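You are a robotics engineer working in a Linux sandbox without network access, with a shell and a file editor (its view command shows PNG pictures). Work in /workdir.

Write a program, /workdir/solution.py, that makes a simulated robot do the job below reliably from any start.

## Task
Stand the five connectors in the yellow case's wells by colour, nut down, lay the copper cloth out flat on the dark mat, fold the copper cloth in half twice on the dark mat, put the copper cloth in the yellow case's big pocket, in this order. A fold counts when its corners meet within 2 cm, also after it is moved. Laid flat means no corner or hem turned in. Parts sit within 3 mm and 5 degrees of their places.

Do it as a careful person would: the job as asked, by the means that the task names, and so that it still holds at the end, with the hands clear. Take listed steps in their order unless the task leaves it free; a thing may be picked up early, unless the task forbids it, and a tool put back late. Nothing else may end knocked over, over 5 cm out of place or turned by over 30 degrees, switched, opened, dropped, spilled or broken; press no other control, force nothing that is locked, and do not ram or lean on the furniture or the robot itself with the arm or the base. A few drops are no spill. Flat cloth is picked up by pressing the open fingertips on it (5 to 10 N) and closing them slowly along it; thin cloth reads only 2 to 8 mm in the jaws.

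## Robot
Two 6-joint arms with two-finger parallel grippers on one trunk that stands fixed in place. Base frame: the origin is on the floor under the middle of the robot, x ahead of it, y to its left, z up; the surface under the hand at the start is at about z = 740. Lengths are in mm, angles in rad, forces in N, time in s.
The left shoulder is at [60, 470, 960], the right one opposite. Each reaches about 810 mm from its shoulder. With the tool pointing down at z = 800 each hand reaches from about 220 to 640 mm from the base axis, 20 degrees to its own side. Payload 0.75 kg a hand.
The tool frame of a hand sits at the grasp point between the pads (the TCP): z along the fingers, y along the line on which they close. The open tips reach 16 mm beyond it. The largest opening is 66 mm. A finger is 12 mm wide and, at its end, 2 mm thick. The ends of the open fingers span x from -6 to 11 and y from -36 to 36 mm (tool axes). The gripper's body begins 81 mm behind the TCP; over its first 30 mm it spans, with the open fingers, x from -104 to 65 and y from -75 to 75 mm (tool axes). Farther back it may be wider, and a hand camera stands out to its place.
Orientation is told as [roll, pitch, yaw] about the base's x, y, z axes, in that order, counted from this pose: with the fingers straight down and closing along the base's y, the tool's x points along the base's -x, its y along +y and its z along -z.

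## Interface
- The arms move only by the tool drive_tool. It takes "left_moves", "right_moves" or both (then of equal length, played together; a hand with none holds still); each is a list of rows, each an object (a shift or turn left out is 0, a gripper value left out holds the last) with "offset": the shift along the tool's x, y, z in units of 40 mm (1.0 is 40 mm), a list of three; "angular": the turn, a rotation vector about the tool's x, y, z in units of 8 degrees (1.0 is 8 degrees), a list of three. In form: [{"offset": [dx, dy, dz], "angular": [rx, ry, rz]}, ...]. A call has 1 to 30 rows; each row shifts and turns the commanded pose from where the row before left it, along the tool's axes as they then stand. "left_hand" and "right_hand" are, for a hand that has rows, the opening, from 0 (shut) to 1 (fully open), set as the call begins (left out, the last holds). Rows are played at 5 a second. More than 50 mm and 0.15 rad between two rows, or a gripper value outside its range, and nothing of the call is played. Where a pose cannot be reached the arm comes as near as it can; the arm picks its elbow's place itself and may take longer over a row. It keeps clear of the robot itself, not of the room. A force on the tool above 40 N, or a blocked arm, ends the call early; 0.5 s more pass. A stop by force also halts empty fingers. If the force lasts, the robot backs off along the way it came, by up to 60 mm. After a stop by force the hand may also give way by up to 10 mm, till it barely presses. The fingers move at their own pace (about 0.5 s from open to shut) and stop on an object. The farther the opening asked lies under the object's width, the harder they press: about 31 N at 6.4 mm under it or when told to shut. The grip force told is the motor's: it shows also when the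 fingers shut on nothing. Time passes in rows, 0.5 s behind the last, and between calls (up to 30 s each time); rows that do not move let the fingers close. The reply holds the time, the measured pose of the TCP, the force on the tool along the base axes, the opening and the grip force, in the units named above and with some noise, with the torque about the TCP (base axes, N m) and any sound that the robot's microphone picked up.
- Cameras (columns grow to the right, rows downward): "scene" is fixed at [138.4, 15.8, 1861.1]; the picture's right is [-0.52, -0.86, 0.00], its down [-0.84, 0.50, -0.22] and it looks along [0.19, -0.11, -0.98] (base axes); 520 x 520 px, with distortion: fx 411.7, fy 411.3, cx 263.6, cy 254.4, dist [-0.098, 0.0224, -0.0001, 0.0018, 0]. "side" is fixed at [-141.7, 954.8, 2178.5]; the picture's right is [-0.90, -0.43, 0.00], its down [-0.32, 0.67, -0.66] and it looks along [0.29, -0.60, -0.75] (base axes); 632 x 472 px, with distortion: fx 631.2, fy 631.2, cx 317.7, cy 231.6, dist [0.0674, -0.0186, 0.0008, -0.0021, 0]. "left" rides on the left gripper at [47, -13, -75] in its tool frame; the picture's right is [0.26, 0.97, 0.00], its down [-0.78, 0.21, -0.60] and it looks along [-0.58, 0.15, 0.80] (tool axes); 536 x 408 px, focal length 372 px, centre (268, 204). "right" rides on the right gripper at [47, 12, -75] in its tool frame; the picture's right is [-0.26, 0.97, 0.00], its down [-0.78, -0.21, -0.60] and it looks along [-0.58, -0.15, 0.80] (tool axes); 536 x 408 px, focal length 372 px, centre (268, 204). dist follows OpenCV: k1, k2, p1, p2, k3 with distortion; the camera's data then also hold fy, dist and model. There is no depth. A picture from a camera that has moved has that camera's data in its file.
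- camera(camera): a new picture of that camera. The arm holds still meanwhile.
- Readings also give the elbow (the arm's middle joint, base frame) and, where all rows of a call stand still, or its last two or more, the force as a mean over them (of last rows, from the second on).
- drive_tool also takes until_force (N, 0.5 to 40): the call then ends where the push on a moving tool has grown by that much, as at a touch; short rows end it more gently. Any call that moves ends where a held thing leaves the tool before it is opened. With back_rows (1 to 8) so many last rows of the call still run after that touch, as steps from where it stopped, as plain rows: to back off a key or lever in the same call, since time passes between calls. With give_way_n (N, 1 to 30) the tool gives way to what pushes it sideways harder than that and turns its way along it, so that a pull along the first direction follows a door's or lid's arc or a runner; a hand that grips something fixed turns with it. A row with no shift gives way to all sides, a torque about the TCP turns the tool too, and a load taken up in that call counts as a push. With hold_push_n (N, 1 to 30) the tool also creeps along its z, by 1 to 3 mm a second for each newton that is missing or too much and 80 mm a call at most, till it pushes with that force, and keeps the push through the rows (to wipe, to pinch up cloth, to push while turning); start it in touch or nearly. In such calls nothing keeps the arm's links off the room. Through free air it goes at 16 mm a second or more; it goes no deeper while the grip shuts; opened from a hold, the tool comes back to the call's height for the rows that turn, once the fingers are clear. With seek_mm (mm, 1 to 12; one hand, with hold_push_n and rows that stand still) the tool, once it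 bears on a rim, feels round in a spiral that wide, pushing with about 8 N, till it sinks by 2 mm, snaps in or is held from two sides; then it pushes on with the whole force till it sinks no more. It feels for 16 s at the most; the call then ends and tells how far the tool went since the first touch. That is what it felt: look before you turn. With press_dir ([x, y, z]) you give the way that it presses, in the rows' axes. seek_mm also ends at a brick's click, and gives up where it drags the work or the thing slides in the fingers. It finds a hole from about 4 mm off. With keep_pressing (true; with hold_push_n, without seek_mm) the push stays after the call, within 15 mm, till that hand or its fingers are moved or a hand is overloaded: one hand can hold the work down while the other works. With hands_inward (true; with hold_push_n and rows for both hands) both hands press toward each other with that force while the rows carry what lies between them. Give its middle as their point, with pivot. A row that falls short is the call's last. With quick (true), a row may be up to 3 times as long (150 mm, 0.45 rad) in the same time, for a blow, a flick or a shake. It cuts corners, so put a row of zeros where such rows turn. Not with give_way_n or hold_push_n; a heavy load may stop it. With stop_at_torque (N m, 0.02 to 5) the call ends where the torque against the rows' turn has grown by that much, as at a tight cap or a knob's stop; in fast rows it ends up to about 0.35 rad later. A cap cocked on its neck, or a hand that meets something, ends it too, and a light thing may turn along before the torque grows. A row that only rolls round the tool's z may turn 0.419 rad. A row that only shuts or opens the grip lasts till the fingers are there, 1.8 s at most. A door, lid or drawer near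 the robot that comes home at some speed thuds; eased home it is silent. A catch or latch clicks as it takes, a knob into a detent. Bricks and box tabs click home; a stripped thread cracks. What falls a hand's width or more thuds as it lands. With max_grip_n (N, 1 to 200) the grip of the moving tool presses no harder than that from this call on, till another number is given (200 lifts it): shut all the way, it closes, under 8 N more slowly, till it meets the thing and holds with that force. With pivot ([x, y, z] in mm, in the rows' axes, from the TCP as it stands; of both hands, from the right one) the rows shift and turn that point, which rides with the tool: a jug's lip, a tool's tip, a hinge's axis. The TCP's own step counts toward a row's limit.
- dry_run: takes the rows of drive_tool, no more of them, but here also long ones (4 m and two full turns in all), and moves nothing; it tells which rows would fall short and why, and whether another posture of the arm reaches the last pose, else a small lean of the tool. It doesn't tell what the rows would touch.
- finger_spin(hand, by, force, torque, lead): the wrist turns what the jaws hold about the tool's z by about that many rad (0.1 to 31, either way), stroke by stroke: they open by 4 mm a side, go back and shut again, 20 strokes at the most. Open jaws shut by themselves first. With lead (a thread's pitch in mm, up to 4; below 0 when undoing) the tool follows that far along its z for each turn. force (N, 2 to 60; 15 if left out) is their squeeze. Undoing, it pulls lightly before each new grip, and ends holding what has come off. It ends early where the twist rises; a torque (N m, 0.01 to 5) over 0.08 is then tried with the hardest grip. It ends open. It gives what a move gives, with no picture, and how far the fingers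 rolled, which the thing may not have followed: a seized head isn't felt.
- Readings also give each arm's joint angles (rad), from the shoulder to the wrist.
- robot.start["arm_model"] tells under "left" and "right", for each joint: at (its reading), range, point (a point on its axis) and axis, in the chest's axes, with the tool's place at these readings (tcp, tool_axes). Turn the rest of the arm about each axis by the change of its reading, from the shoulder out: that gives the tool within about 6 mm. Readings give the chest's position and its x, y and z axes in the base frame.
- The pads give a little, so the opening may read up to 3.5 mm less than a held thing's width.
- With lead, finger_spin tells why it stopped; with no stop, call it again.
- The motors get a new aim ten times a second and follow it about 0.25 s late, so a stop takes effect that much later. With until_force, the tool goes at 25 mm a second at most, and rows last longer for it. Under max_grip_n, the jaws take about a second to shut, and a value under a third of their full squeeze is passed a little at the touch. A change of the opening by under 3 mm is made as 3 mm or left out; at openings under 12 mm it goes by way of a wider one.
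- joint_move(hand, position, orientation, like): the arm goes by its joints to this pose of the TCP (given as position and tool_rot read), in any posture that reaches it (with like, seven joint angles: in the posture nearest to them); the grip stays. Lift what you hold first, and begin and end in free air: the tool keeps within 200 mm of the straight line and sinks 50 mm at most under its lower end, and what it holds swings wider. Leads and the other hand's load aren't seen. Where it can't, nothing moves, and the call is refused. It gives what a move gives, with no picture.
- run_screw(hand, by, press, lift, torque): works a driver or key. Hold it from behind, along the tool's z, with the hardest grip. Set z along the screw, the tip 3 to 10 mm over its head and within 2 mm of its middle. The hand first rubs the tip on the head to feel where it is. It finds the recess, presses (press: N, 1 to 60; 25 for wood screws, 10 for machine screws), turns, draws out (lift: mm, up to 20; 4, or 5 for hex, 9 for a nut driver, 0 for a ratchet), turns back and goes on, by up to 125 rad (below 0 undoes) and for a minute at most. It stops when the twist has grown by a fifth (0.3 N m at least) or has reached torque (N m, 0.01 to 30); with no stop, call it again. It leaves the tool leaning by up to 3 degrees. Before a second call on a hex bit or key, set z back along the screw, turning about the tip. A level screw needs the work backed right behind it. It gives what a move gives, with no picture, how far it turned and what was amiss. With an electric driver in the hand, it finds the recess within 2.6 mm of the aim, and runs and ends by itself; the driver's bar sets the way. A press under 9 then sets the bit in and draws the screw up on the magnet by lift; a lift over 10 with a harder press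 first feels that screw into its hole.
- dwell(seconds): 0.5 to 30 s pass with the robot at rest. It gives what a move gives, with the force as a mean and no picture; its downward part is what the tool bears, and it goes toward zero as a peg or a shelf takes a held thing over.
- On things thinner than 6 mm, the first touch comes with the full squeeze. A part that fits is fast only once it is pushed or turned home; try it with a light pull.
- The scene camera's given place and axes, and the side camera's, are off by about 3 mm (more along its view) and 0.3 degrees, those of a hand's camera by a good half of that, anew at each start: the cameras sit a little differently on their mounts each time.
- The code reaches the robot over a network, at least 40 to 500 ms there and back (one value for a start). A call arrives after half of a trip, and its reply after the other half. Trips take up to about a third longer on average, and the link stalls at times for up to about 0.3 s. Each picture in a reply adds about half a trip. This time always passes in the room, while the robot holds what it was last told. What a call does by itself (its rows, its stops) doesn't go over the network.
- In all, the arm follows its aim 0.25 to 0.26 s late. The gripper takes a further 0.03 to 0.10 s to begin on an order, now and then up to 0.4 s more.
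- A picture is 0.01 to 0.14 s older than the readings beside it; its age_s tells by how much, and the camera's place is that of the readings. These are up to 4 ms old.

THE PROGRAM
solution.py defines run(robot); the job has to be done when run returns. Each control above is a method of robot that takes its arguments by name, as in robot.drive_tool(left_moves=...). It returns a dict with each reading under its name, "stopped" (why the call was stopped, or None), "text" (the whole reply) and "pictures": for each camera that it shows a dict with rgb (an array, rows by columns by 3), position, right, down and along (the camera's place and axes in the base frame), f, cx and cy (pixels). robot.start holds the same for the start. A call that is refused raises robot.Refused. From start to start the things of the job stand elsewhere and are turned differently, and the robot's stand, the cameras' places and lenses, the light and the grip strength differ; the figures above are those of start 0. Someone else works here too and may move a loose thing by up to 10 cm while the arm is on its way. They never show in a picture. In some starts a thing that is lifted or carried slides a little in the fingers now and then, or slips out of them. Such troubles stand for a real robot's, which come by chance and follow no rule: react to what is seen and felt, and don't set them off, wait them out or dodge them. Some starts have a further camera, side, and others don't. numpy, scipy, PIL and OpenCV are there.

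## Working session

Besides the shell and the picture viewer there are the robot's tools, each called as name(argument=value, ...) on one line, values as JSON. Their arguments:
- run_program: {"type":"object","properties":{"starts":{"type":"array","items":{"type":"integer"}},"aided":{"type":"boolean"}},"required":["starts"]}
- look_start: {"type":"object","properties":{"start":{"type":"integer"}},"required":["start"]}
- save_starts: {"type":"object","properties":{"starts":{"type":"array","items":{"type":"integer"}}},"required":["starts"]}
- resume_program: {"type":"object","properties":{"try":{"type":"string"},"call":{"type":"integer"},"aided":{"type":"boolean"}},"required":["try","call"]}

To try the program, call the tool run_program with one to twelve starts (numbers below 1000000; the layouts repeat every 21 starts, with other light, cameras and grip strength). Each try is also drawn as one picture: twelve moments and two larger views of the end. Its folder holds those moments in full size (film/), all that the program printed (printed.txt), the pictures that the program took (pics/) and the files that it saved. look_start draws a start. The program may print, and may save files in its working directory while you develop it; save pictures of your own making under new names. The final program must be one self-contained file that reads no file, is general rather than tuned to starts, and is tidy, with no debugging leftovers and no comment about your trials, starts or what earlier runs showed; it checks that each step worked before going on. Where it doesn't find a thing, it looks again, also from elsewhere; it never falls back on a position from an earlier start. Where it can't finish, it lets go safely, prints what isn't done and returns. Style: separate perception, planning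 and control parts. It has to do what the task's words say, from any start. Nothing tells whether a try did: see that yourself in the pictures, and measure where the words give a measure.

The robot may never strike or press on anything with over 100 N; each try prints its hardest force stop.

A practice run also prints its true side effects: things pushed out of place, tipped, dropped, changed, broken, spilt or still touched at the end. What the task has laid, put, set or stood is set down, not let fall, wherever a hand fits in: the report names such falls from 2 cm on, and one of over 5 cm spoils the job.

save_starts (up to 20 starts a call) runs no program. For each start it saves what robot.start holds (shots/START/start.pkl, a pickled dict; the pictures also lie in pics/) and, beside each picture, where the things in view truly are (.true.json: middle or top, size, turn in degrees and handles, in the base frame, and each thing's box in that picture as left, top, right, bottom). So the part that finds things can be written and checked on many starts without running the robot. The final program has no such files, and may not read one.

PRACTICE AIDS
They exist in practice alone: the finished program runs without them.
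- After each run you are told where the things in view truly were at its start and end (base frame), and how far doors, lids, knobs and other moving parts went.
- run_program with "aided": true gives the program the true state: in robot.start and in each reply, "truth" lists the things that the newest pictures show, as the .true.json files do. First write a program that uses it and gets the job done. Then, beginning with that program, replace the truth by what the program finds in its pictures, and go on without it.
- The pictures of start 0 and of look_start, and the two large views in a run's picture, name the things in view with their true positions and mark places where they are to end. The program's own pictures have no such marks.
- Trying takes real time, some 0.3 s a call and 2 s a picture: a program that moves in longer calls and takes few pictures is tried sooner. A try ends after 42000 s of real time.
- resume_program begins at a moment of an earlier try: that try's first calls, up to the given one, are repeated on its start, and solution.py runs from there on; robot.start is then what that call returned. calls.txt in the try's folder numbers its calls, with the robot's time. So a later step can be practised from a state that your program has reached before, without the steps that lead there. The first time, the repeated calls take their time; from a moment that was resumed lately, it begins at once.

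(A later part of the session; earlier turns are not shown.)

```bash
cd /workdir; cat src/35_cloth.py src/40_planning.py src/50_control.py src/60_survey.py
```

```text
# ======================================================================================
# Perception: the cloth
# ======================================================================================

TABLE = Plan((150, -660), (740, 640), 1.5)


class Tip:
    """A pointed place on the cloth's outline. flaw is how far it is from a flat, square corner (mm)."""

    def __init__(self, xy, outward, angle=np.pi / 2, flaw=0.0):
        self.xy, self.outward, self.angle, self.flaw = np.asarray(xy, float), unit(outward), angle, flaw


def copper_map(view, plan, z):
    """Where the picture shows copper cloth on that plane."""
    pixels = view.project(at_height(plan.xy, z))
    chroma = view.sample(view.chroma, pixels)
    redness = chroma[..., 0] - 0.45 * chroma[..., 1]
    seen = view.shows(pixels, none_of(DARK, RED, YELLOW))
    slate = ndimage.maximum_filter(view.labels == SLATE, 7)
    mask = seen & (redness > np.where(view.pick(slate, pixels, False), 0.14, 0.17))
    return cv2.morphologyEx(mask.astype(np.uint8), cv2.MORPH_OPEN, np.ones((3, 3)))


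class Shape:
    """The cloth's outline from above, as points STEP mm apart, anticlockwise."""

    STEP = 2.0

    def __init__(self, contour):
        if cv2.contourArea(contour.astype(np.float32), True) < 0:
            contour = contour[::-1]
        contour = ndimage.gaussian_filter1d(contour, 1.2, axis=0, mode="wrap")
        closed = np.vstack([contour, contour[:1]])
        run = np.r_[0, np.cumsum(norm(np.diff(closed, axis=0)))]
        stations = np.arange(0, run[-1], self.STEP)
        self.points = np.stack([np.interp(stations, run, closed[:, k]) for k in (0, 1)], 1)
        moments = cv2.moments(self.points.astype(np.float32))
        self.share = moments["m00"] / CLOTH_SIDE ** 2
        self.middle = np.array([moments["m10"], moments["m01"]]) / moments["m00"]

    @staticmethod
    def seen_in(view):
        """The largest patch of cloth on the table, or None."""
        contours, _ = cv2.findContours(copper_map(view, TABLE, MAT_Z + 2), cv2.RETR_EXTERNAL, cv2.CHAIN_APPROX_NONE)
        largest = max(contours, key=cv2.contourArea, default=None)
        if largest is None or cv2.contourArea(largest) * TABLE.cell ** 2 < 0.05 * CLOTH_SIDE ** 2:
            return None
        return Shape(TABLE.to_xy(largest[:, 0]))

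    def stretch(self, index, first, last):
        """The points from first to last mm along the outline from a point."""
        steps = np.arange(round(first / self.STEP), round(last / self.STEP) + 1)
        return self.points[(index + steps) % len(self.points)]

    def tip_at(self, index, leg=40):
        legs = [self.stretch(index, -leg, -8)[::-1], self.stretch(index, 8, leg)]
        ways = [unit(part[-4:].mean(0) - part[:4].mean(0)) for part in legs]
        bends = [np.abs((part - part.mean(0)) @ left_of(along)).max() for part, along in zip(legs, ways)]
        angle = wrap(heading(ways[0]) - heading(ways[1]) - np.pi) + np.pi
        normals = left_of(np.array(ways))
        point = self.points[index]
        offsets = [(part.mean(0) - point) @ normal for part, normal in zip(legs, normals)]
        blunt = norm(np.linalg.lstsq(normals, offsets, rcond=0.1)[0])
        flaw = sum(bends) + max(0.0, blunt - 3) + 20 * abs(angle - np.pi / 2)
        outward = unit(point - self.stretch(index, -24, 24).mean(0))
        return Tip(point + 2.5 * outward, outward, angle, flaw)

    def tips(self):
        """All pointed places, the most like a corner first."""
        before, after = (np.roll(self.points, k, 0) for k in (8, -8))
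        bulge = ((self.points - before) * -left_of(unit(after - before))).sum(1)
        peaks = (bulge == ndimage.maximum_filter1d(bulge, 15, mode="wrap")) & (bulge > 4)
        return sorted((self.tip_at(index) for index in np.flatnonzero(peaks)), key=lambda tip: tip.flaw)

    def farthest(self, direction):
        return self.tip_at(int((self.points @ direction).argmax()))

    def ends(self):
        """The two tips that lie farthest apart."""
        apart = norm(self.points[:, None] - self.points[None])
        return [self.tip_at(index) for index in np.unravel_index(apart.argmax(), apart.shape)]

    def apex(self, ends):
        """The tip farthest from the line through the ends, and how far that is."""
        across = left_of(unit(ends[0].xy - ends[1].xy))
        heights = (self.points - ends[0].xy) @ across
        index = np.abs(heights).argmax()
        return self.tip_at(int(index)), abs(heights[index])

    def box(self):
        """The corners of the tightest rectangle round it, anticlockwise."""
        corners = cv2.boxPoints(cv2.minAreaRect(self.points.astype(np.float32))).astype(float)
        return corners[np.argsort(heading((corners - corners.mean(0)).T))]

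    def corners(self):
        """The tips toward the rectangle's corners."""
        box = self.box()
        return [self.farthest(unit(box[k] - box[k - 1]) + unit(box[k] - box[k - 3])) for k in range(4)]

    def frame(self):
        """Where the outer lines of its four sides meet, anticlockwise from the near right."""
        box = self.box()
        normals, offsets = [], []
        for a, b in zip(np.roll(box, 1, 0), box):
            along = unit(b - a)
            run, depth = (self.points - a) @ along, (self.points - a) @ left_of(along)
            near = (depth < 45) & (np.abs(run / norm(b - a) - 0.5) < 0.38)
            run, depth, line = run[near], depth[near], np.zeros(2)
            for slack in (20, 10, 5, 3, 3) * int(near.sum() > 10):
                miss = depth - np.polyval(line, run)
                line = np.polyfit(run, depth, 1, w=1 / np.hypot(1, np.maximum(miss, -0.3 * miss) * 2 / slack))
            normals.append(left_of(along) - line[0] * along)
            offsets.append(normals[-1] @ a + line[1])
        return np.array([np.linalg.solve([normals[k], normals[k - 3]], [offsets[k], offsets[k - 3]]) for k in range(4)])

    def beyond(self, xy):
        """How far a point lies outside the outline (below 0: inside)."""
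        return -cv2.pointPolygonTest(self.points.astype(np.float32), (float(xy[0]), float(xy[1])), True)

    def dents(self, least):
        """Places where the outline falls short of its frame by more than that, the deepest first."""
        corners = self.frame()
        border = np.vstack([np.linspace(a, b, 40, endpoint=False) for a, b in zip(corners, np.roll(corners, -1, 0))])
        depths = np.array([self.beyond(xy) for xy in border])
        dents = []
        for k in np.argsort(-depths):
            if depths[k] > least and all(norm(border[k] - dent.xy) > 65 for dent in dents):
                inner = self.points[norm(self.points - border[k]) < depths[k] + 2].mean(0)
                dents.append(Tip(inner, border[k] - inner, flaw=depths[k]))
        return dents


def corner_tips(corners):
    """The tips of a four-sided frame."""
    return [Tip(corners[k], unit(corners[k] - corners[k - 1]) + unit(corners[k] - corners[k - 3])) for k in range(4)]


def side_lengths(corners):
    return norm(np.roll(corners, -1, 0) - corners)


def tip_near(view, tip, z, slack):
    """The tip as a hand's camera shows it from close by; None if it isn't within slack."""
    plan = Plan(tip.xy - 25 - slack, tip.xy + 25 + slack, 0.75)
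    offsets = plan.xy[copper_map(view, plan, z) > 0] - tip.xy
    along, across = offsets @ tip.outward, offsets @ left_of(tip.outward)
    near = (np.abs(across) < 16) & (along > -10 - slack)
    if near.sum() < 40:
        return None
    reach = along[near] - 0.15 * np.abs(across[near])
    offset = offsets[near][reach > reach.max() - 0.8].mean(0)
    return Tip(tip.xy + offset, tip.outward, tip.angle, tip.flaw) if norm(offset) < slack else None


# ======================================================================================
# Planning
# ======================================================================================

def finger_room(p, gap, posts):
    """The least distance from the fingers, which widen upward, to posts [x, y, top, radius]."""
    rise = posts[:, 2] - (p[2] - TIP)
    posts, rise = posts[rise > -3], np.maximum(rise[rise > -3], 0)
    x, y = np.abs(unplaced(p[[0, 1, 3]], posts)).T
    beside = np.maximum(x - 10 - 0.3 * rise, 0)
    behind = np.maximum(np.maximum(y - gap / 2 - 3 - 0.22 * rise, gap / 2 - y), 0)
    return np.min(np.hypot(beside, behind) - posts[:, 3], initial=100.0)


def roomy_pose(arm, xy, z, gap, posts, liked_yaw):
    """The upright pose there that leaves the fingers most room among the posts."""
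    poses = [pose(xy, z, yaw) for yaw in arm.bearing(xy) + np.arange(-100, 101, 5) * DEG]
    poses.sort(key=lambda p: 2 * abs(p[3] - liked_yaw) - min(finger_room(p, gap, posts), 16))
    for p in poses:
        if all(arm.joints_for(raised(p, dz)) is not None for dz in (0, 100)):
            return p
    return None


def pinch_pose(arm, tip, z, depth, tilt=0.0, bias=0.0, liked_lean=0.0):
    """Fingers that close on the tip's outward line, depth mm inside it, the outer one lower by tilt.

    Both fingertips have to bear, so the hand may only lean across that line, on which it then
    sets their lower edges. Where that is not enough to reach, the line is turned.
    bias tells which of two opposite yaws is wanted.
    """
    xy = tip.xy - depth * tip.outward
    bearing = arm.bearing(xy)
    swing = bias + wrap(heading(tip.outward) + np.pi / 2 - bearing - bias, np.pi)
    for share in np.arange(1, -0.01, -0.05):
        yaw = bearing + share * swing
        closing = left_of(way(yaw)) * np.sign(left_of(way(yaw)) @ tip.outward)
        for lean in sorted(np.arange(-0.36, 0.63, 0.03), key=lambda lean: abs(lean - liked_lean)):
            edge = FINGER_HALF * np.clip(lean / 0.1, -1, 1)
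            p = by_tips(pose(xy + edge * way(yaw), z + edge * np.sin(lean), yaw, lean * way(yaw) - tilt * closing))
            if arm.takes(p) and arm.joints_for(raised(p, 55)) is not None:
                return p
    return None


def pinch_cost(arm, tip):
    """How awkward the tip is for this arm, in rad of leaning and turning."""
    p = pinch_pose(arm, tip, MAT_Z, 11)
    if p is None:
        return np.inf
    return norm(p[4:]) + 2 * abs(way(p[3]) @ tip.outward)


def share_out(arms, tips):
    """Gives two tips to the hands. Returns how awkward that is, and which hand takes which."""
    spots = dict(zip(HANDS, sorted(tips, key=lambda tip: -tip.xy[1])))
    across = unit(spots["left"].xy - spots["right"].xy)[1]
    return sum(pinch_cost(arms[hand], spots[hand]) for hand in HANDS) + 1 - across, spots


def turns_over(spots, shape):
    """Whether cloth that is lifted by these tips and drawn toward the robot lands on its other face."""
    return left_of(spots["left"].xy - spots["right"].xy) @ (shape.middle - spots["right"].xy) > 0


def best_edge(arms, pairs, shape):
    """Of pairs of neighbouring corners, the one to lay the cloth by. Turning it over undoes curls."""
    def cost(pair):
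        awkward, spots = share_out(arms, pair)
        return 10 * awkward + pair[0].flaw + pair[1].flaw - 10 * turns_over(spots, shape)

    return share_out(arms, min(pairs, key=cost))[1]


def best_tip(arm, shape):
    """The tip of a heap that looks most like a free corner; None if the arm reaches none."""
    costs = {tip: tip.flaw + 8 * pinch_cost(arm, tip) + 0.1 * tip.xy[0] for tip in shape.tips()[:6]}
    return min((tip for tip in costs if np.isfinite(costs[tip])), key=costs.get, default=None)


def cloth_place(mat):
    """Where the middle of the flat cloth should be: on the mat, and in good reach of both hands."""
    return np.array([np.clip(441, mat[0] - 35, mat[0] + 25), np.clip(-12, mat[1] - 32, mat[1] + 32)])


def is_square(shape):
    """Whether all of the cloth lies open, but for its corners."""
    return shape.share > 0.94 and side_lengths(shape.frame()).min() > CLOTH_SIDE - 16


def lies_ready(shape, mat):
    """Whether the open cloth lies on the mat, straight and in reach."""
    corners = shape.frame()
    askew = heading(corners[1] + corners[2] - corners[0] - corners[3])
    return (np.abs(unplaced(mat, corners)).max() < MAT_HALF + 2 and abs(askew) < 10 * DEG
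            and norm(shape.middle - cloth_place(mat)) < 35 and corners[:, 0].min() > 262)


# ======================================================================================
# Control: the robot's calls, in true poses
# ======================================================================================

OUT_OF_REACH = "out of reach"


class Rig:
    """Moves the hands and takes pictures, with the arms' errors taken out."""

    MAX_ROWS = 30

    def __init__(self, robot):
        self.robot = robot
        self.readings = {key: value for key, value in robot.start.items() if key != "pictures"}
        chest = np.array(self.readings["chest position"])
        self.arms = {hand: Arm(self.readings["arm_model"][hand], chest) for hand in HANDS}
        self.aims = {hand: self.read_frame(hand) for hand in HANDS}
        self.tones = {}
        self.scene_twist = np.zeros(6)

    def call(self, control, **arguments):
        reply = getattr(self.robot, control)(**arguments)
        self.readings.update({key: value for key, value in reply.items() if key != "pictures"})
        return reply

    def joints(self, hand):
        return np.array(self.readings[hand + "_joint angles"])[Arm.JOINTS]

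    def read_frame(self, hand):
        rotation = Rotation.from_euler("xyz", self.readings[hand + "_tool_rot"]).as_matrix()
        return frame(rotation @ FINGERS_DOWN, self.readings[hand + "_position"])

    def tool(self, hand):
        return self.arms[hand].correction(self.joints(hand)) @ self.read_frame(hand)

    def pose(self, hand):
        tool = self.tool(hand)
        return pose_of(tool, self.arms[hand].bearing(tool[:3, 3]) - self.joints(hand)[5] * self.arms[hand].roll_sign)

    def lag(self, hand):
        """The twist from where the hand was told to be to where it is."""
        step = np.linalg.inv(self.aims[hand]) @ self.read_frame(hand)
        return np.r_[rotvec_of(step[:3, :3]), step[:3, 3]]

    def gap(self, hand):
        return self.readings[hand + "_finger_gap"]

    def force(self, hand):
        return np.array(self.readings[hand + "_wrist_force"])

    def look(self, camera):
        view = View(self.call("camera", camera=camera)["pictures"][camera], self.tones.get(camera))
        if camera in HANDS:
            view.joints, view.tool, view.gap = self.joints(camera), self.tool(camera), self.gap(camera)
            view.frame = self.arms[camera].true_camera(view.joints, view.read_frame)
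        else:
            view.frame = view.read_frame @ twist(self.scene_twist)
        return view

    def rows(self, hand, poses, start, longest=1.0):
        """Rows that lead from the read frame start through the true poses."""
        arm, q, rows = self.arms[hand], self.joints(hand), []
        for p in poses:
            solved = arm.joints_for(p, 0.0)
            q = q if solved is None else solved
            goal = np.linalg.inv(arm.correction(q)) @ frame_of(p)
            step = np.linalg.inv(start) @ goal
            shift, rotvec = step[:3, 3], rotvec_of(step[:3, :3])
            shift = shift * min(1.0, longest * 49 / max(norm(shift), 1e-9))
            rotvec = rotvec * min(1.0, longest * 0.148 / max(norm(rotvec), 1e-9))
            rows.append(np.r_[rotvec, shift])
            start = start @ twist(rows[-1])
        return rows

    @staticmethod
    def moves(rows):
        return {hand + "_moves": [{"offset": (s[3:] / 40).tolist(), "angular": (s[:3] / (8 * DEG)).tolist()}
                                  for s in steps] for hand, steps in rows.items()}

    def drive(self, rows, gaps=None, **options):
        """Plays rows (hand: list of twists in the tool's axes). Gives why it stopped, or None."""
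        count = len(next(iter(rows.values())))
        for first in range(0, count, self.MAX_ROWS):
            part = {hand: steps[first:first + self.MAX_ROWS] for hand, steps in rows.items()}
            arguments = self.moves(part)
            if first == 0:
                arguments.update({hand + "_hand": float(gap / FULL_GAP) for hand, gap in (gaps or {}).items()})
            reply = self.call("drive_tool", **arguments, **options)
            stopped = reply["stopped"] or (OUT_OF_REACH if OUT_OF_REACH in reply["text"] else None)
            for hand, steps in part.items():
                for step in steps:
                    self.aims[hand] = self.aims[hand] @ twist(step)
                if stopped or "hold_push_n" in options or norm(self.lag(hand)[3:]) > 25:
                    self.aims[hand] = self.read_frame(hand)
            if stopped:
                return stopped
        return None

    def glide(self, paths, pace=35.0, gaps=None, rest=0, heed=0.2, **options):
        """Leads the hands through their poses (hand: list of poses), pace mm a row.

        heed: the share of the joints' present lag that the way makes up for.
        """
        paths = {hand: [self.pose(hand), *path] for hand, path in paths.items()}
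        legs = {hand: list(zip(path, path[1:])) for hand, path in paths.items()}
        poses = {hand: [] for hand in paths}
        for leg in zip(*legs.values()):
            count = max(max(norm(b[:3] - a[:3]) / pace, norm(b[3:] - a[3:]) / min(0.125, pace / 150))
                        for a, b in leg)
            count = max(1, int(np.ceil(count - 0.2)))
            for hand, (a, b) in zip(paths, leg):
                poses[hand] += [a + (b - a) * (k + 1) / count for k in range(count)]
        for hand in paths:
            self.aims[hand] = self.aims[hand] @ twist(heed * self.lag(hand))
        rows = {hand: self.rows(hand, poses[hand], self.aims[hand]) + [np.zeros(6)] * rest
                for hand in paths}
        return self.drive(rows, gaps, **options)

    def descend(self, goals, heights, **options):
        """Comes down on the goals (hand: pose) by way of these heights above them.

        The joints keep turning one way, so their lag is steady and each step can make up for it.
        """
        for height in heights:
            stopped = self.glide({hand: [raised(goal, height)] for hand, goal in goals.items()},
                                 pace=5, heed=0.75, **options)
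            if stopped:
                raise Setback("the way down is blocked")

    def still(self, hands, count, gaps=None, **options):
        return self.drive({hand: [np.zeros(6)] * count for hand in hands}, gaps, **options)


# ======================================================================================
# The job
# ======================================================================================

PARK = {"left": pose((170, 690), 1020, 0.6), "right": pose((170, -690), 1020, -0.6)}

# Places from which the hands look at the landmarks: offset, height, yaw, lean (degrees).
SURVEY_VIEWS = {
    "right": [("case", (-170, 0), 1030, 0, (0, 0)), ("case", (-120, 0), 880, 0, (0, 0)),
              ("case", (-100, 60), 900, -55, (0, 0)), ("case", (-60, -20), 960, 10, (-22, 0)),
              ("case", (-110, -70), 900, 65, (0, 0)), ("mat", (-130, -200), 1000, 45, (0, 0)),
              ("mat", (-110, -60), 900, 130, (10, 15)), ("mat", (-60, -70), 940, 55, (12, 16)),
              ("mat", (60, -120), 890, -40, (20, 15))],
    "left": [("mat", (-160, 140), 1030, -40, (0, 0)), ("mat", (-100, 200), 900, 0, (0, 0)),
             ("mat", (60, 170), 870, 5, (22, -12)), ("mat", (-60, 50), 950, -80, (10, -20)),
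             ("mat", (-120, -30), 890, -90, (12, -30)), ("mat", (-110, 130), 890, -140, (0, 0)),
             ("mat", (-130, 150), 880, 100, (0, 0))],
}


class Job:
    def __init__(self, robot):
        self.rig = Rig(robot)
        self.mat = self.case = None
        self.touch = np.array([2.0, 2.0])

    def park(self, *hands):
        rig = self.rig
        paths = {}
        for hand in hands:
            now = rig.pose(hand)
            if norm(now[:3] - PARK[hand][:3]) > 40:
                clear = now if now[2] > 900 else rig.arms[hand].reaching(now[:2], 890, now[3], now[4:])
                paths[hand] = [clear, PARK[hand]]
        if paths:
            rig.glide(paths, pace=45)

    def find_landmarks(self):
        """Finds the mat and the case again, with the hands out of the scene camera's way."""
        self.park(*HANDS)
        scene = self.rig.look("scene")
        mat, case = find_mat(scene), find_case(scene)
        if mat is not None and norm(mat[:2] - self.mat[:2]) > 4:
            self.mat = mat
        if case is not None:
            self.case = case
        return scene

    def survey(self):
        """Finds the mat and the case, and measures each arm's errors against them."""
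        rig = self.rig
        self.park(*HANDS)
        scene = rig.look("scene")
        self.mat = find_mat(scene)
        rig.tones["scene"] = scene.tone_on(self.mat)
        scene.set_tone(rig.tones["scene"])
        self.case = find_case(scene)
        survey = Survey(rig.arms, self.mat, self.case)
        survey.add("scene", scene, 0.9 * DEG)
        for hand in HANDS:
            for count, (landmark, offset, z, yaw, lean) in enumerate(SURVEY_VIEWS[hand]):
                goal = pose(getattr(survey, landmark)[:2] + offset, z, yaw * DEG, np.array(lean) * DEG)
                if rig.arms[hand].joints_for(goal) is None:
                    print("unreachable", hand, count)
                    continue
                rig.glide({hand: [goal]}, pace=45, rest=1)
                view = rig.look(hand)
                tone = None if hand in rig.tones else view.tone_on(survey.mat)
                if tone:
                    rig.tones[hand] = tone
                    view.set_tone(tone)
                if survey.add(hand, view, (9 if count == 0 else 2.7) * DEG):
                    survey.solve()
            self.park(hand)
        self.mat, self.case, rig.scene_twist = survey.mat, survey.case, survey.scene_twist
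```

```bash
cd /workdir; cat src/80_cloth.py; cat dev/x1.py
```

```text
# Pinches, one after another till one holds: opening, depth inside the edge, push, tilt.
ONE_LAYER = [(38, 11, 8, 1.5 * DEG), (46, 17, 10, 1.5 * DEG), (56, 22, 12, 1.5 * DEG)]
TWO_LAYERS = [(48, 20, 10, 2 * DEG), (58, 25, 12, 2 * DEG)]
FOUR_LAYERS = [(60, 26, 12, 3 * DEG), (66, 30, 14, 3 * DEG)]
SIDE = {"left": 1, "right": -1}


class Handling:
    """Takes, carries and lays the cloth."""

    def __init__(self, job):
        self.job, self.rig, self.arms = job, job.rig, job.rig.arms
        self.yaws, self.blades = {}, {}

    def shape(self):
        self.job.park(*HANDS)
        shape = Shape.seen_in(self.rig.look("scene"))
        if shape is None:
            raise Setback("the cloth is not to be seen")
        return shape

    def floor(self, hand, xy=None):
        """The height at which this hand meets what lies under the cloth."""
        z = MAT_Z if xy is None else support_z(xy, self.job.mat, self.job.case)
        return z + self.job.touch[HANDS.index(hand)]

    def holds(self, hand):
        return 0.9 < self.rig.gap(hand) < 20

    def tips(self, hand):
        return moved(self.rig.tool(hand), TIP * UP)

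    def move(self, stations, **options):
        """Leads the hands through stations (hand: pose)."""
        stopped = self.rig.glide({hand: [station[hand] for station in stations] for hand in stations[0]}, **options)
        if stopped and stopped != OUT_OF_REACH:
            raise Setback(stopped)

    def carry(self, stations, **options):
        self.move(stations, **options)
        if not all(self.holds(hand) for hand in stations[0]):
            raise Setback("the cloth has left the fingers")

    def hover(self, poses, gap):
        """Brings the hands to 55 mm above these poses."""
        over = {hand: self.arms[hand].reaching(p[:2], 880, p[3], p[4:]) for hand, p in poses.items()}
        near = all(norm(self.rig.pose(hand)[:2] - p[:2]) < 60 for hand, p in poses.items())
        self.move([over] * (not near) + [{hand: raised(p, 55) for hand, p in poses.items()}],
                  pace=45, gaps=dict.fromkeys(poses, gap), rest=1, max_grip_n=25)

    def pinch_poses(self, spots, depth, tilt, bias, leans):
        poses = {hand: pinch_pose(self.arms[hand], tip, self.floor(hand, tip.xy), depth, tilt, bias, leans.get(hand, 0.0))
                 for hand, tip in spots.items()}
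        if any(p is None for p in poses.values()):
            raise Setback("a corner is out of reach")
        return poses

    def take(self, spots, pinches=ONE_LAYER, as_given=False, bias=0.0, leans=None):
        """Pinches a tip with each hand: the outer finger pushes it in, and it stands up between the pads.

        The hands' cameras confirm the tips and, unless they are to be taken as given, refine them.
        """
        spots, waiting = dict(spots), list(spots)
        for gap, depth, push, tilt in pinches:
            def planned():
                return self.pinch_poses({hand: spots[hand] for hand in waiting}, depth, tilt, bias, leans or {})

            self.hover(planned(), FULL_GAP)
            for hand in waiting:
                tip = spots[hand]
                seen = tip_near(self.rig.look(hand), tip, self.floor(hand, tip.xy), 45 if as_given else 22)
                if seen is None:
                    raise Setback("a corner is not where it was")
                spots[hand] = tip if as_given else seen
            self.pinch(planned(), gap, push)
            self.blades.update(dict.fromkeys(waiting, depth + gap / 2))
            waiting = [hand for hand in waiting if not self.holds(hand)]
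            if not waiting:
                return spots
            self.rig.still(waiting, 1, gaps=dict.fromkeys(waiting, 20))
            self.move([self.lift_off(waiting)], pace=15)
        raise Setback("the fingers get no hold on the cloth")

    def pinch(self, poses, gap, push):
        """Presses the open fingertips down at these poses and closes them."""
        rig = self.rig
        rig.descend({hand: p - np.r_[11 * p[4:], 0, 0, 0, 0] for hand, p in poses.items()}, [36, 22, 10],
                    gaps=dict.fromkeys(poses, gap))
        rig.still(poses, 5, hold_push_n=push)
        for hand, p in poses.items():
            self.job.touch[HANDS.index(hand)] += 0.5 * np.clip(rig.pose(hand)[2] - p[2], -3, 3)
            self.yaws[hand] = p[3]
        rig.still(poses, 5, gaps=dict.fromkeys(poses, 0), hold_push_n=push)

    def station(self, places, height, turns, leans=None):
        """Poses with the fingertips that high over the mat, each hand turned from its yaw at the pinch."""
        poses = {}
        for hand, xy in places.items():
            arm = self.arms[hand]
            yaw = np.clip(self.yaws[hand] + turns[hand], arm.bearing(xy) - 2.0, arm.bearing(xy) + 2.0)
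            poses[hand] = arm.reaching(xy, self.floor(hand) + height, yaw, leans[hand] if leans else (0.0, 0.0))
        return poses

    def lift_off(self, hands):
        return {hand: raised(self.rig.pose(hand), 30) for hand in hands}

    def release(self, targets, turns, leans=None, height=20.0):
        """Lets the held tips unroll onto the targets from a little above, so that they get no crease."""
        leans = leans or {hand: -0.35 * tip.outward for hand, tip in targets.items()}
        places = {hand: tip.xy - (self.blades[hand] + 0.35 * height) * tip.outward for hand, tip in targets.items()}
        low = self.station(places, height, turns, leans)
        self.rig.descend(low, [7, 0])
        self.rig.still(targets, 1, gaps=dict.fromkeys(targets, 26))
        away = {}
        for hand, tip in targets.items():
            run = np.clip(EASY_REACH - norm(places[hand] - self.arms[hand].shoulder[:2]), 0, 32)
            away.update(self.station({hand: places[hand] + run * tip.outward}, height + 8, turns, leans))
        self.move([away, {hand: raised(p, 50) for hand, p in away.items()}], pace=12)

    def turn_to(self, hand, tip, outward):
        """The turn that points the finger which was outside the tip along outward."""
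        outer = left_of(way(self.yaws[hand]))
        outer = outer * np.sign(outer @ tip.outward)
        return wrap(heading(outward) - heading(outer))

    def let_go(self):
        """Lowers whatever the hands still hold to the mat, and opens them."""
        holding = [hand for hand in HANDS if self.holds(hand)]
        places = {hand: self.tips(hand)[:2] for hand in holding}
        if any(self.tips(hand)[2] > MAT_Z + 40 for hand in holding):
            middle = np.mean(list(places.values()), 0)
            shift = np.clip((420, self.job.mat[1] / 2) - middle, -400, 400)
            turns = dict.fromkeys(holding, 0.0)
            places = {hand: xy + shift for hand, xy in places.items()}
            height = max(self.tips(hand)[2] for hand in holding) - MAT_Z
            self.rig.glide({hand: [self.station({hand: xy}, z, turns)[hand] for z in (max(height, 130), 30)]
                            for hand, xy in places.items()}, pace=20)
        self.rig.still(HANDS, 2, gaps=dict.fromkeys(HANDS, 40))


EASY_REACH = 700.0


class Spreading(Handling):
    """Lays the cloth out flat, by way of a roll with a corner at each end and a triangle."""

    MOST_STEPS = 12
    MOST_DENT = 10.0

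    def run(self):
        """Gives the flat cloth's shape."""
        history = []
        for _ in range(self.MOST_STEPS):
            shape = self.shape()
            if is_square(shape) and lies_ready(shape, self.job.mat) and not shape.dents(self.MOST_DENT):
                return shape
            step, *arguments = self.next_step(shape, history)
            history.append(step)
            try:
                step(*arguments)
            except Setback:
                self.let_go()
        raise Setback("the cloth does not come to lie flat")

    def next_step(self, shape, history):
        ends = shape.ends()
        apex, height = shape.apex(ends)
        long = norm(ends[0].xy - ends[1].xy) > 385
        if is_square(shape) and lies_ready(shape, self.job.mat) and history[-2:] != [self.brush] * 2:
            return self.brush, shape.dents(self.MOST_DENT)[0], shape
        if shape.share > 0.68:
            corners = shape.corners()
            return self.lay_by_edge, best_edge(self.arms, zip(corners, corners[1:] + corners[:1]), shape), shape
        if long and height > 150:
            return self.lay_by_edge, best_edge(self.arms, [(apex, end) for end in ends], shape), shape
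        if long:
            return self.stretch_diagonal, share_out(self.arms, ends)[1]
        if history[-1:] == [self.drag_out] and shape.middle[1] > 100:
            return self.drag_out, max(ends, key=lambda tip: tip.xy[1]), shape
        return self.drag_out, best_tip(self.arms["left"], shape), shape

    def drag_out(self, tip, shape):
        """Hangs the cloth from one tip and draws it out: the far corner comes to lie at the other end."""
        tail, along = np.array([400.0, 390.0]), np.array([0.0, -1.0])
        tip = self.take({"left": tip})["left"]
        turn_by = self.turn_to("left", tip, along)

        def station(xy, height, share=1.0):
            return self.station({"left": xy}, height, {"left": share * turn_by})

        self.carry([self.lift_off(["left"]), station(shape.middle, 250, 0.5), station(tail, 475)], pace=28, rest=4)
        self.carry([station(tail + run * along, height) for run, height in ((45, 410), (230, 225), (415, 50))], pace=24)
        self.release({"left": Tip(tail + 480 * along, along)}, {"left": turn_by}, {"left": (0.0, 0.0)})

    def stretch_diagonal(self, spots):
        """Lifts two opposite corners and lays the cloth as a triangle that points to the robot."""
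        spots = self.take(spots)
        outwards = {hand: np.array([0.0, SIDE[hand]]) for hand in HANDS}
        turns = {hand: self.turn_to(hand, spots[hand], outwards[hand]) for hand in HANDS}
        y, diagonal = self.job.mat[1] / 2 + 40, CLOTH_SIDE * np.sqrt(2)

        def station(x, height, slack=-8):
            return self.station({hand: (x, y) + (diagonal / 2 - self.blades[hand] - slack) * outwards[hand]
                                 for hand in HANDS}, height, turns)

        self.carry([self.lift_off(HANDS), station(350, 180, 0), station(310, 265)], pace=24, rest=4)
        self.carry([station(335, 200), station(510, 40)], pace=20)
        self.release({hand: Tip((540, y) + (diagonal / 2 + 8) * outwards[hand], outwards[hand]) for hand in HANDS},
                     turns, {hand: -0.3 * outwards[hand] for hand in HANDS})

    def lay_by_edge(self, spots, shape):
        """Lifts two neighbouring corners, wipes the far hem open, and lays the cloth toward the robot."""
        spots = self.take(spots)
        swing = wrap(np.pi / 2 - heading(spots["left"].xy - spots["right"].xy))
        turns = {hand: swing - 1.35 * SIDE[hand] * turns_over(spots, shape) for hand in HANDS}
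        middle = cloth_place(self.job.mat)
        targets = {hand: Tip(middle + (-CLOTH_SIDE / 2 - 9, SIDE[hand] * (CLOTH_SIDE / 2 + 4)), (-1, SIDE[hand]))
                   for hand in HANDS}

        def places(run, slack=0.0):
            return {hand: tip.xy - self.blades[hand] * tip.outward + (run, -SIDE[hand] * slack)
                    for hand, tip in targets.items()}

        half_way = {hand: (spots[hand].xy + xy) / 2 for hand, xy in places(200, 8).items()}
        self.carry([self.lift_off(HANDS), self.station(half_way, 170, dict.fromkeys(HANDS, swing / 2)),
                    self.station(places(230, 3), 320, turns), self.station(places(310), 345, turns)], pace=25, rest=3)
        self.carry([self.station(places(run), height, turns) for run, height in
                    ((250, 270), (160, 215), (50, 215), (15, 345), (320, 345))], pace=25, rest=4)
        self.carry([self.station(places(run), height, turns) for run, height in ((290, 290), (150, 140), (40, 42))], pace=20)
        self.release(targets, turns)

    def brush(self, dent, shape):
        """One hand holds the cloth down; the other passes outward just above it and turns a flap back."""
        hand, other = HANDS if dent.xy[1] > shape.middle[1] else HANDS[::-1]
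        arm = self.arms[hand]
        yaw = arm.bearing(dent.xy) + wrap(heading(dent.outward) - arm.bearing(dent.xy), np.pi)

        def over(run):
            return arm.reaching(dent.xy + run * dent.outward, self.floor(hand) + 5, yaw)

        spot = shape.middle - 45 * unit(dent.xy - shape.middle) + (0, 40 * SIDE[other])
        pin = self.arms[other].reaching(spot, self.floor(other), self.arms[other].bearing(spot))
        runs = np.linspace(-dent.flaw - 25, dent.flaw + 8, 4)
        self.hover({hand: over(runs[0] - 12), other: pin}, 0)
        self.rig.descend({hand: over(runs[0] - 12), other: pin}, [25, 10])
        self.rig.still([other], 4, hold_push_n=4, keep_pressing=True)
        self.rig.descend({hand: over(runs[0] - 6)}, [3])
        for run in runs:
            self.rig.descend({hand: over(run)}, [0])
        self.move([{hand: raised(over(runs[-1]), 55), other: raised(pin, 55)}], pace=15)


class Folding(Handling):
    """Folds the flat cloth twice and puts it into the pocket."""

    def carry_over(self, targets, turns, leans=None):
        """Lays the pinched tips on the targets. The way is a low roof, so the part that lies still stays."""
        starts = {hand: self.tips(hand)[:2] for hand in targets}
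        ends = {hand: tip.xy - self.blades[hand] * tip.outward for hand, tip in targets.items()}
        span = np.mean([norm(ends[hand] - starts[hand]) for hand in targets])

        def station(share, rise):
            return self.station({hand: starts[hand] + share * (ends[hand] - starts[hand]) for hand in targets},
                                rise * span + 4, {hand: turns[hand] * min(1.0, 1.3 * share) for hand in targets}, leans)

        self.carry([station(0.03, 0.05), station(0.25, 0.27), station(0.5, 0.45), station(0.72, 0.32), station(0.9, 0.15)], pace=16)
        self.release(targets, turns, leans)

    def fold_once(self, shape):
        """Lays the far half on the near half."""
        near_right, far_right, far_left, near_left = corner_tips(shape.frame())
        self.take({"left": far_left, "right": far_right}, as_given=True)
        self.carry_over({"left": near_left, "right": near_right}, {"left": -1.35, "right": 1.35})

    def fold_again(self, shape):
        """Lays the left half on the right half, after drawing the strip into the left arm's reach."""
        near_right, far_right, far_left, near_left = corner_tips(shape.frame())
        along = unit(far_left.xy - far_right.xy)
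        far_left.outward, far_right.outward = (unit(side * along - 0.42 * left_of(along)) for side in (1, -1))
        self.take({"left": far_left, "right": near_left}, TWO_LAYERS, as_given=True, leans={"left": -0.18, "right": 0.24})
        shoulder = self.arms["left"].shoulder[:2]
        shift = along * next(run for run in range(0, 200, 5) if norm(far_right.xy + (run + 45) * along - shoulder) < EASY_REACH)
        leans = {"left": (-0.1, -0.5), "right": (0.1, 0.6)}
        if shift.any():
            self.carry([self.station({hand: self.tips(hand)[:2] + share * shift for hand in HANDS}, 8, dict.fromkeys(HANDS, 0.0), leans)
                        for share in (0.1, 1.0)], pace=10)
        self.carry_over({"left": Tip(far_right.xy + shift, far_right.outward), "right": Tip(near_right.xy + shift, near_right.outward)},
                        {"left": 0.8, "right": -1.45}, leans)

    def stow(self, shape):
        """Takes the packet by its four corners and lays it along a diagonal of the pocket."""
        stack = self.take({"right": corner_tips(shape.frame())[0]}, FOUR_LAYERS, as_given=True, bias=0.6)["right"]
        middle, along = placed(self.job.case, POCKET_MIDDLE), way(self.job.case[2] + 0.75 * np.pi)
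        turn_by = self.turn_to("right", stack, along)

        def station(xy, height, share=1.0):
            return self.station({"right": xy}, height, {"right": share * turn_by})

        self.carry([self.lift_off(["right"]), station((stack.xy + shape.middle) / 2, 115, 0), station(shape.middle, 200, 0),
                    station(shape.middle + (50, 0), 270, 0.3), station(middle + (40, 40), 270), station(middle - 115 * along, 250)],
                   pace=22, rest=4)
        self.carry([station(middle + run * along, height) for run, height in ((-115, 190), (-70, 160), (-10, 110), (35, 55))], pace=14)
        self.release({"right": Tip(middle + 118 * along, along)}, {"right": turn_by}, {"right": (0.0, 0.0)}, 14.0)

RNG=[None]; VAR={}
def corners_now(self):
    t=cloth_truth(self.job)
    return np.array(t['own_corners'],float) if t else None
def trace(self,tag,hands=HANDS):
    c=None
    for h in hands:
        self.rig.look(h); c2=corners_now(self); c=c if c2 is None else c2
    if c is None: print('   [%d] %s no truth'%(NCALL[0],tag)); return
    out=[]
    for h in hands:
        T=self.rig.tool(h); loc=moved(np.linalg.inv(T),c)-TIP*UP; k=np.argsort(norm(loc))[:2]
        out.append('%s tips %s gap %.1f loc %s'%(h[0],self.tips(h).round().astype(int).tolist(),self.rig.gap(h),[loc[j].round().astype(int).tolist() for j in k if norm(loc[j])<70]))
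    print('   [%d] %s'%(NCALL[0],tag),' | '.join(out),'C',c.round().astype(int).tolist())
def pinch(self, poses, gap, push):
    rig = self.rig
    rig.descend({hand: p - np.r_[11 * p[4:], 0, 0, 0, 0] for hand, p in poses.items()}, [36, 22, 10], gaps=dict.fromkeys(poses, gap))
    rig.still(poses, 5, hold_push_n=push)
    rows={}
    for hand, p in poses.items():
        self.job.touch[HANDS.index(hand)] += 0.5 * np.clip(rig.pose(hand)[2] - p[2], -3, 3)
        self.yaws[hand] = p[3]
        inward=-np.sign(frame_of(p)[:2,1]@self.spots[hand].outward)
        rows[hand]=[np.r_[0,0,0,0,inward*gap/4*VAR['follow'],0]]*2+[np.zeros(6)]*3
    print('   down',[(h[0],(rig.pose(h)-p)[:3].round().astype(int).tolist()) for h,p in poses.items()])
    rig.drive(rows, gaps=dict.fromkeys(poses, 0), hold_push_n=push)
    trace(self,'pinched',list(poses))
Handling.pinch=pinch
def take(self, spots, pinches=ONE_LAYER, as_given=False, bias=0.0, leans=None):
    spots, waiting = dict(spots), list(spots); self.spots=spots
    for gap, depth, push, tilt in pinches:
        def planned():
            return self.pinch_poses({hand: spots[hand] for hand in waiting}, depth, tilt, bias, leans or {})
        self.hover(planned(), FULL_GAP)
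        for hand in waiting:
            tip = spots[hand]
            seen = tip_near(self.rig.look(hand), tip, self.floor(hand, tip.xy), 45 if as_given else 22)
            if seen is None:
                raise Setback("a corner is not where it was")
            print('   seen',hand[0],(seen.xy-tip.xy).round().tolist())
            spots[hand] = tip if as_given else seen
        self.pinch(planned(), gap, push)
        self.blades.update(dict.fromkeys(waiting, depth + gap / 2))
        waiting = [hand for hand in waiting if not self.holds(hand)]
        if not waiting:
            return spots
        self.rig.still(waiting, 1, gaps=dict.fromkeys(waiting, 20))
        self.move([self.lift_off(waiting)], pace=15)
    raise Setback("the fingers get no hold on the cloth")
Handling.take=take
def rot2(a,v): return placed(np.r_[0,0,a],v)
def carry_over(self, targets, turns, leans=None, lead=None):
    starts = {hand: self.tips(hand)[:2] for hand in targets}
    ends = {hand: tip.xy - self.blades[hand] * tip.outward for hand, tip in targets.items()}
    hem=unit(ends['left']-ends['right']); apart=norm(starts['left']-starts['right'])+VAR['taut']
    print('   apart %.0f planned %.0f'%(apart,norm(ends['left']-ends['right'])))
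    mid=ends['right']+hem*apart/2 if lead else (ends['left']+ends['right'])/2
    ends={h:mid+SIDE[h]*hem*apart/2 for h in HANDS}
    wide={h:starts[h]+SIDE[h]*hem*VAR['taut']/2 for h in HANDS}
    span = np.mean([norm(ends[hand] - starts[hand]) for hand in targets])
    lean0={h:self.rig.pose(h)[4:] for h in HANDS}
    def lean(share):
        if leans: return leans
        return {h:rot2(turns[h]*min(1,1.3*share),lean0[h])-0.4*min(1,1.3*share)*targets[h].outward for h in HANDS}
    def station(share, height):
        return self.station({hand: wide[hand] + share * (ends[hand] - wide[hand]) for hand in targets},
                            height, {hand: turns[hand] * min(1.0, 1.3 * share) for hand in targets}, lean(share))
    self.carry([station(s,r*span+4) for s,r in ((0.03, 0.05),(0.25, 0.27),(0.5, 0.42))], pace=16)
    trace(self,'roof')
    self.carry([station(s,r*span+4) for s,r in ((0.72, 0.30),(0.9, 0.16),(0.99,0.10))], pace=16)
    trace(self,'hover')
    h0=VAR['height']; low=station(1,h0)
    print('   low',{h[0]:(p[3:]/DEG).round().tolist() for h,p in low.items()})
    self.rig.descend(low,[14,6,0])
    trace(self,'low')
    self.rig.still(HANDS,2,gaps=dict.fromkeys(HANDS,13))
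    trace(self,'open')
    def out(run,height):
        o={}
        for h in HANDS:
            d=unit(targets[h].outward+VAR['ybias']*SIDE[h]*hem)
            r=np.clip(EASY_REACH+10 - norm(ends[h] - self.arms[h].shoulder[:2]), 0, run)
            o.update(self.station({h:ends[h]+r*d},height,turns,lean(1)))
        return o
    self.rig.descend(out(12,h0),[0]); self.rig.descend(out(26,h0),[0])
    self.move([out(42,h0+3),out(50,h0+50)],pace=10)
    trace(self,'away')
Folding.carry_over=carry_over
def fold_once(self, shape):
    near_right, far_right, far_left, near_left = corner_tips(shape.frame())
    self.take({"left": far_left, "right": far_right}, as_given=True)
    self.carry_over({"left": near_left, "right": near_right}, {"left": -1.5, "right": 1.5})
Folding.fold_once=fold_once
def fold_again(self, shape):
    near_right, far_right, far_left, near_left = corner_tips(shape.frame())
    along = unit(far_left.xy - far_right.xy)
    far_left.outward, far_right.outward = (unit(side * along - 0.42 * left_of(along)) for side in (1, -1))
    self.take({"left": far_left, "right": near_left}, TWO_LAYERS, as_given=True, leans={"left": -0.18, "right": 0.24})
    shoulder = self.arms["left"].shoulder[:2]
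    shift = along * next(run for run in range(0, 200, 5) if norm(far_right.xy + (run + 45) * along - shoulder) < EASY_REACH)
    leans = {"left": (-0.1, -0.5), "right": (0.1, 0.6)}
    print('   shift',shift)
    if shift.any():
        self.carry([self.station({hand: self.tips(hand)[:2] + share * shift for hand in HANDS}, 8, dict.fromkeys(HANDS, 0.0), leans)
                    for share in (0.1, 1.0)], pace=10)
    self.carry_over({"left": Tip(far_right.xy + shift, far_right.outward), "right": Tip(near_right.xy + shift, near_right.outward)},
                    {"left": 0.8, "right": -1.45}, leans, 'right')
Folding.fold_again=fold_again
```

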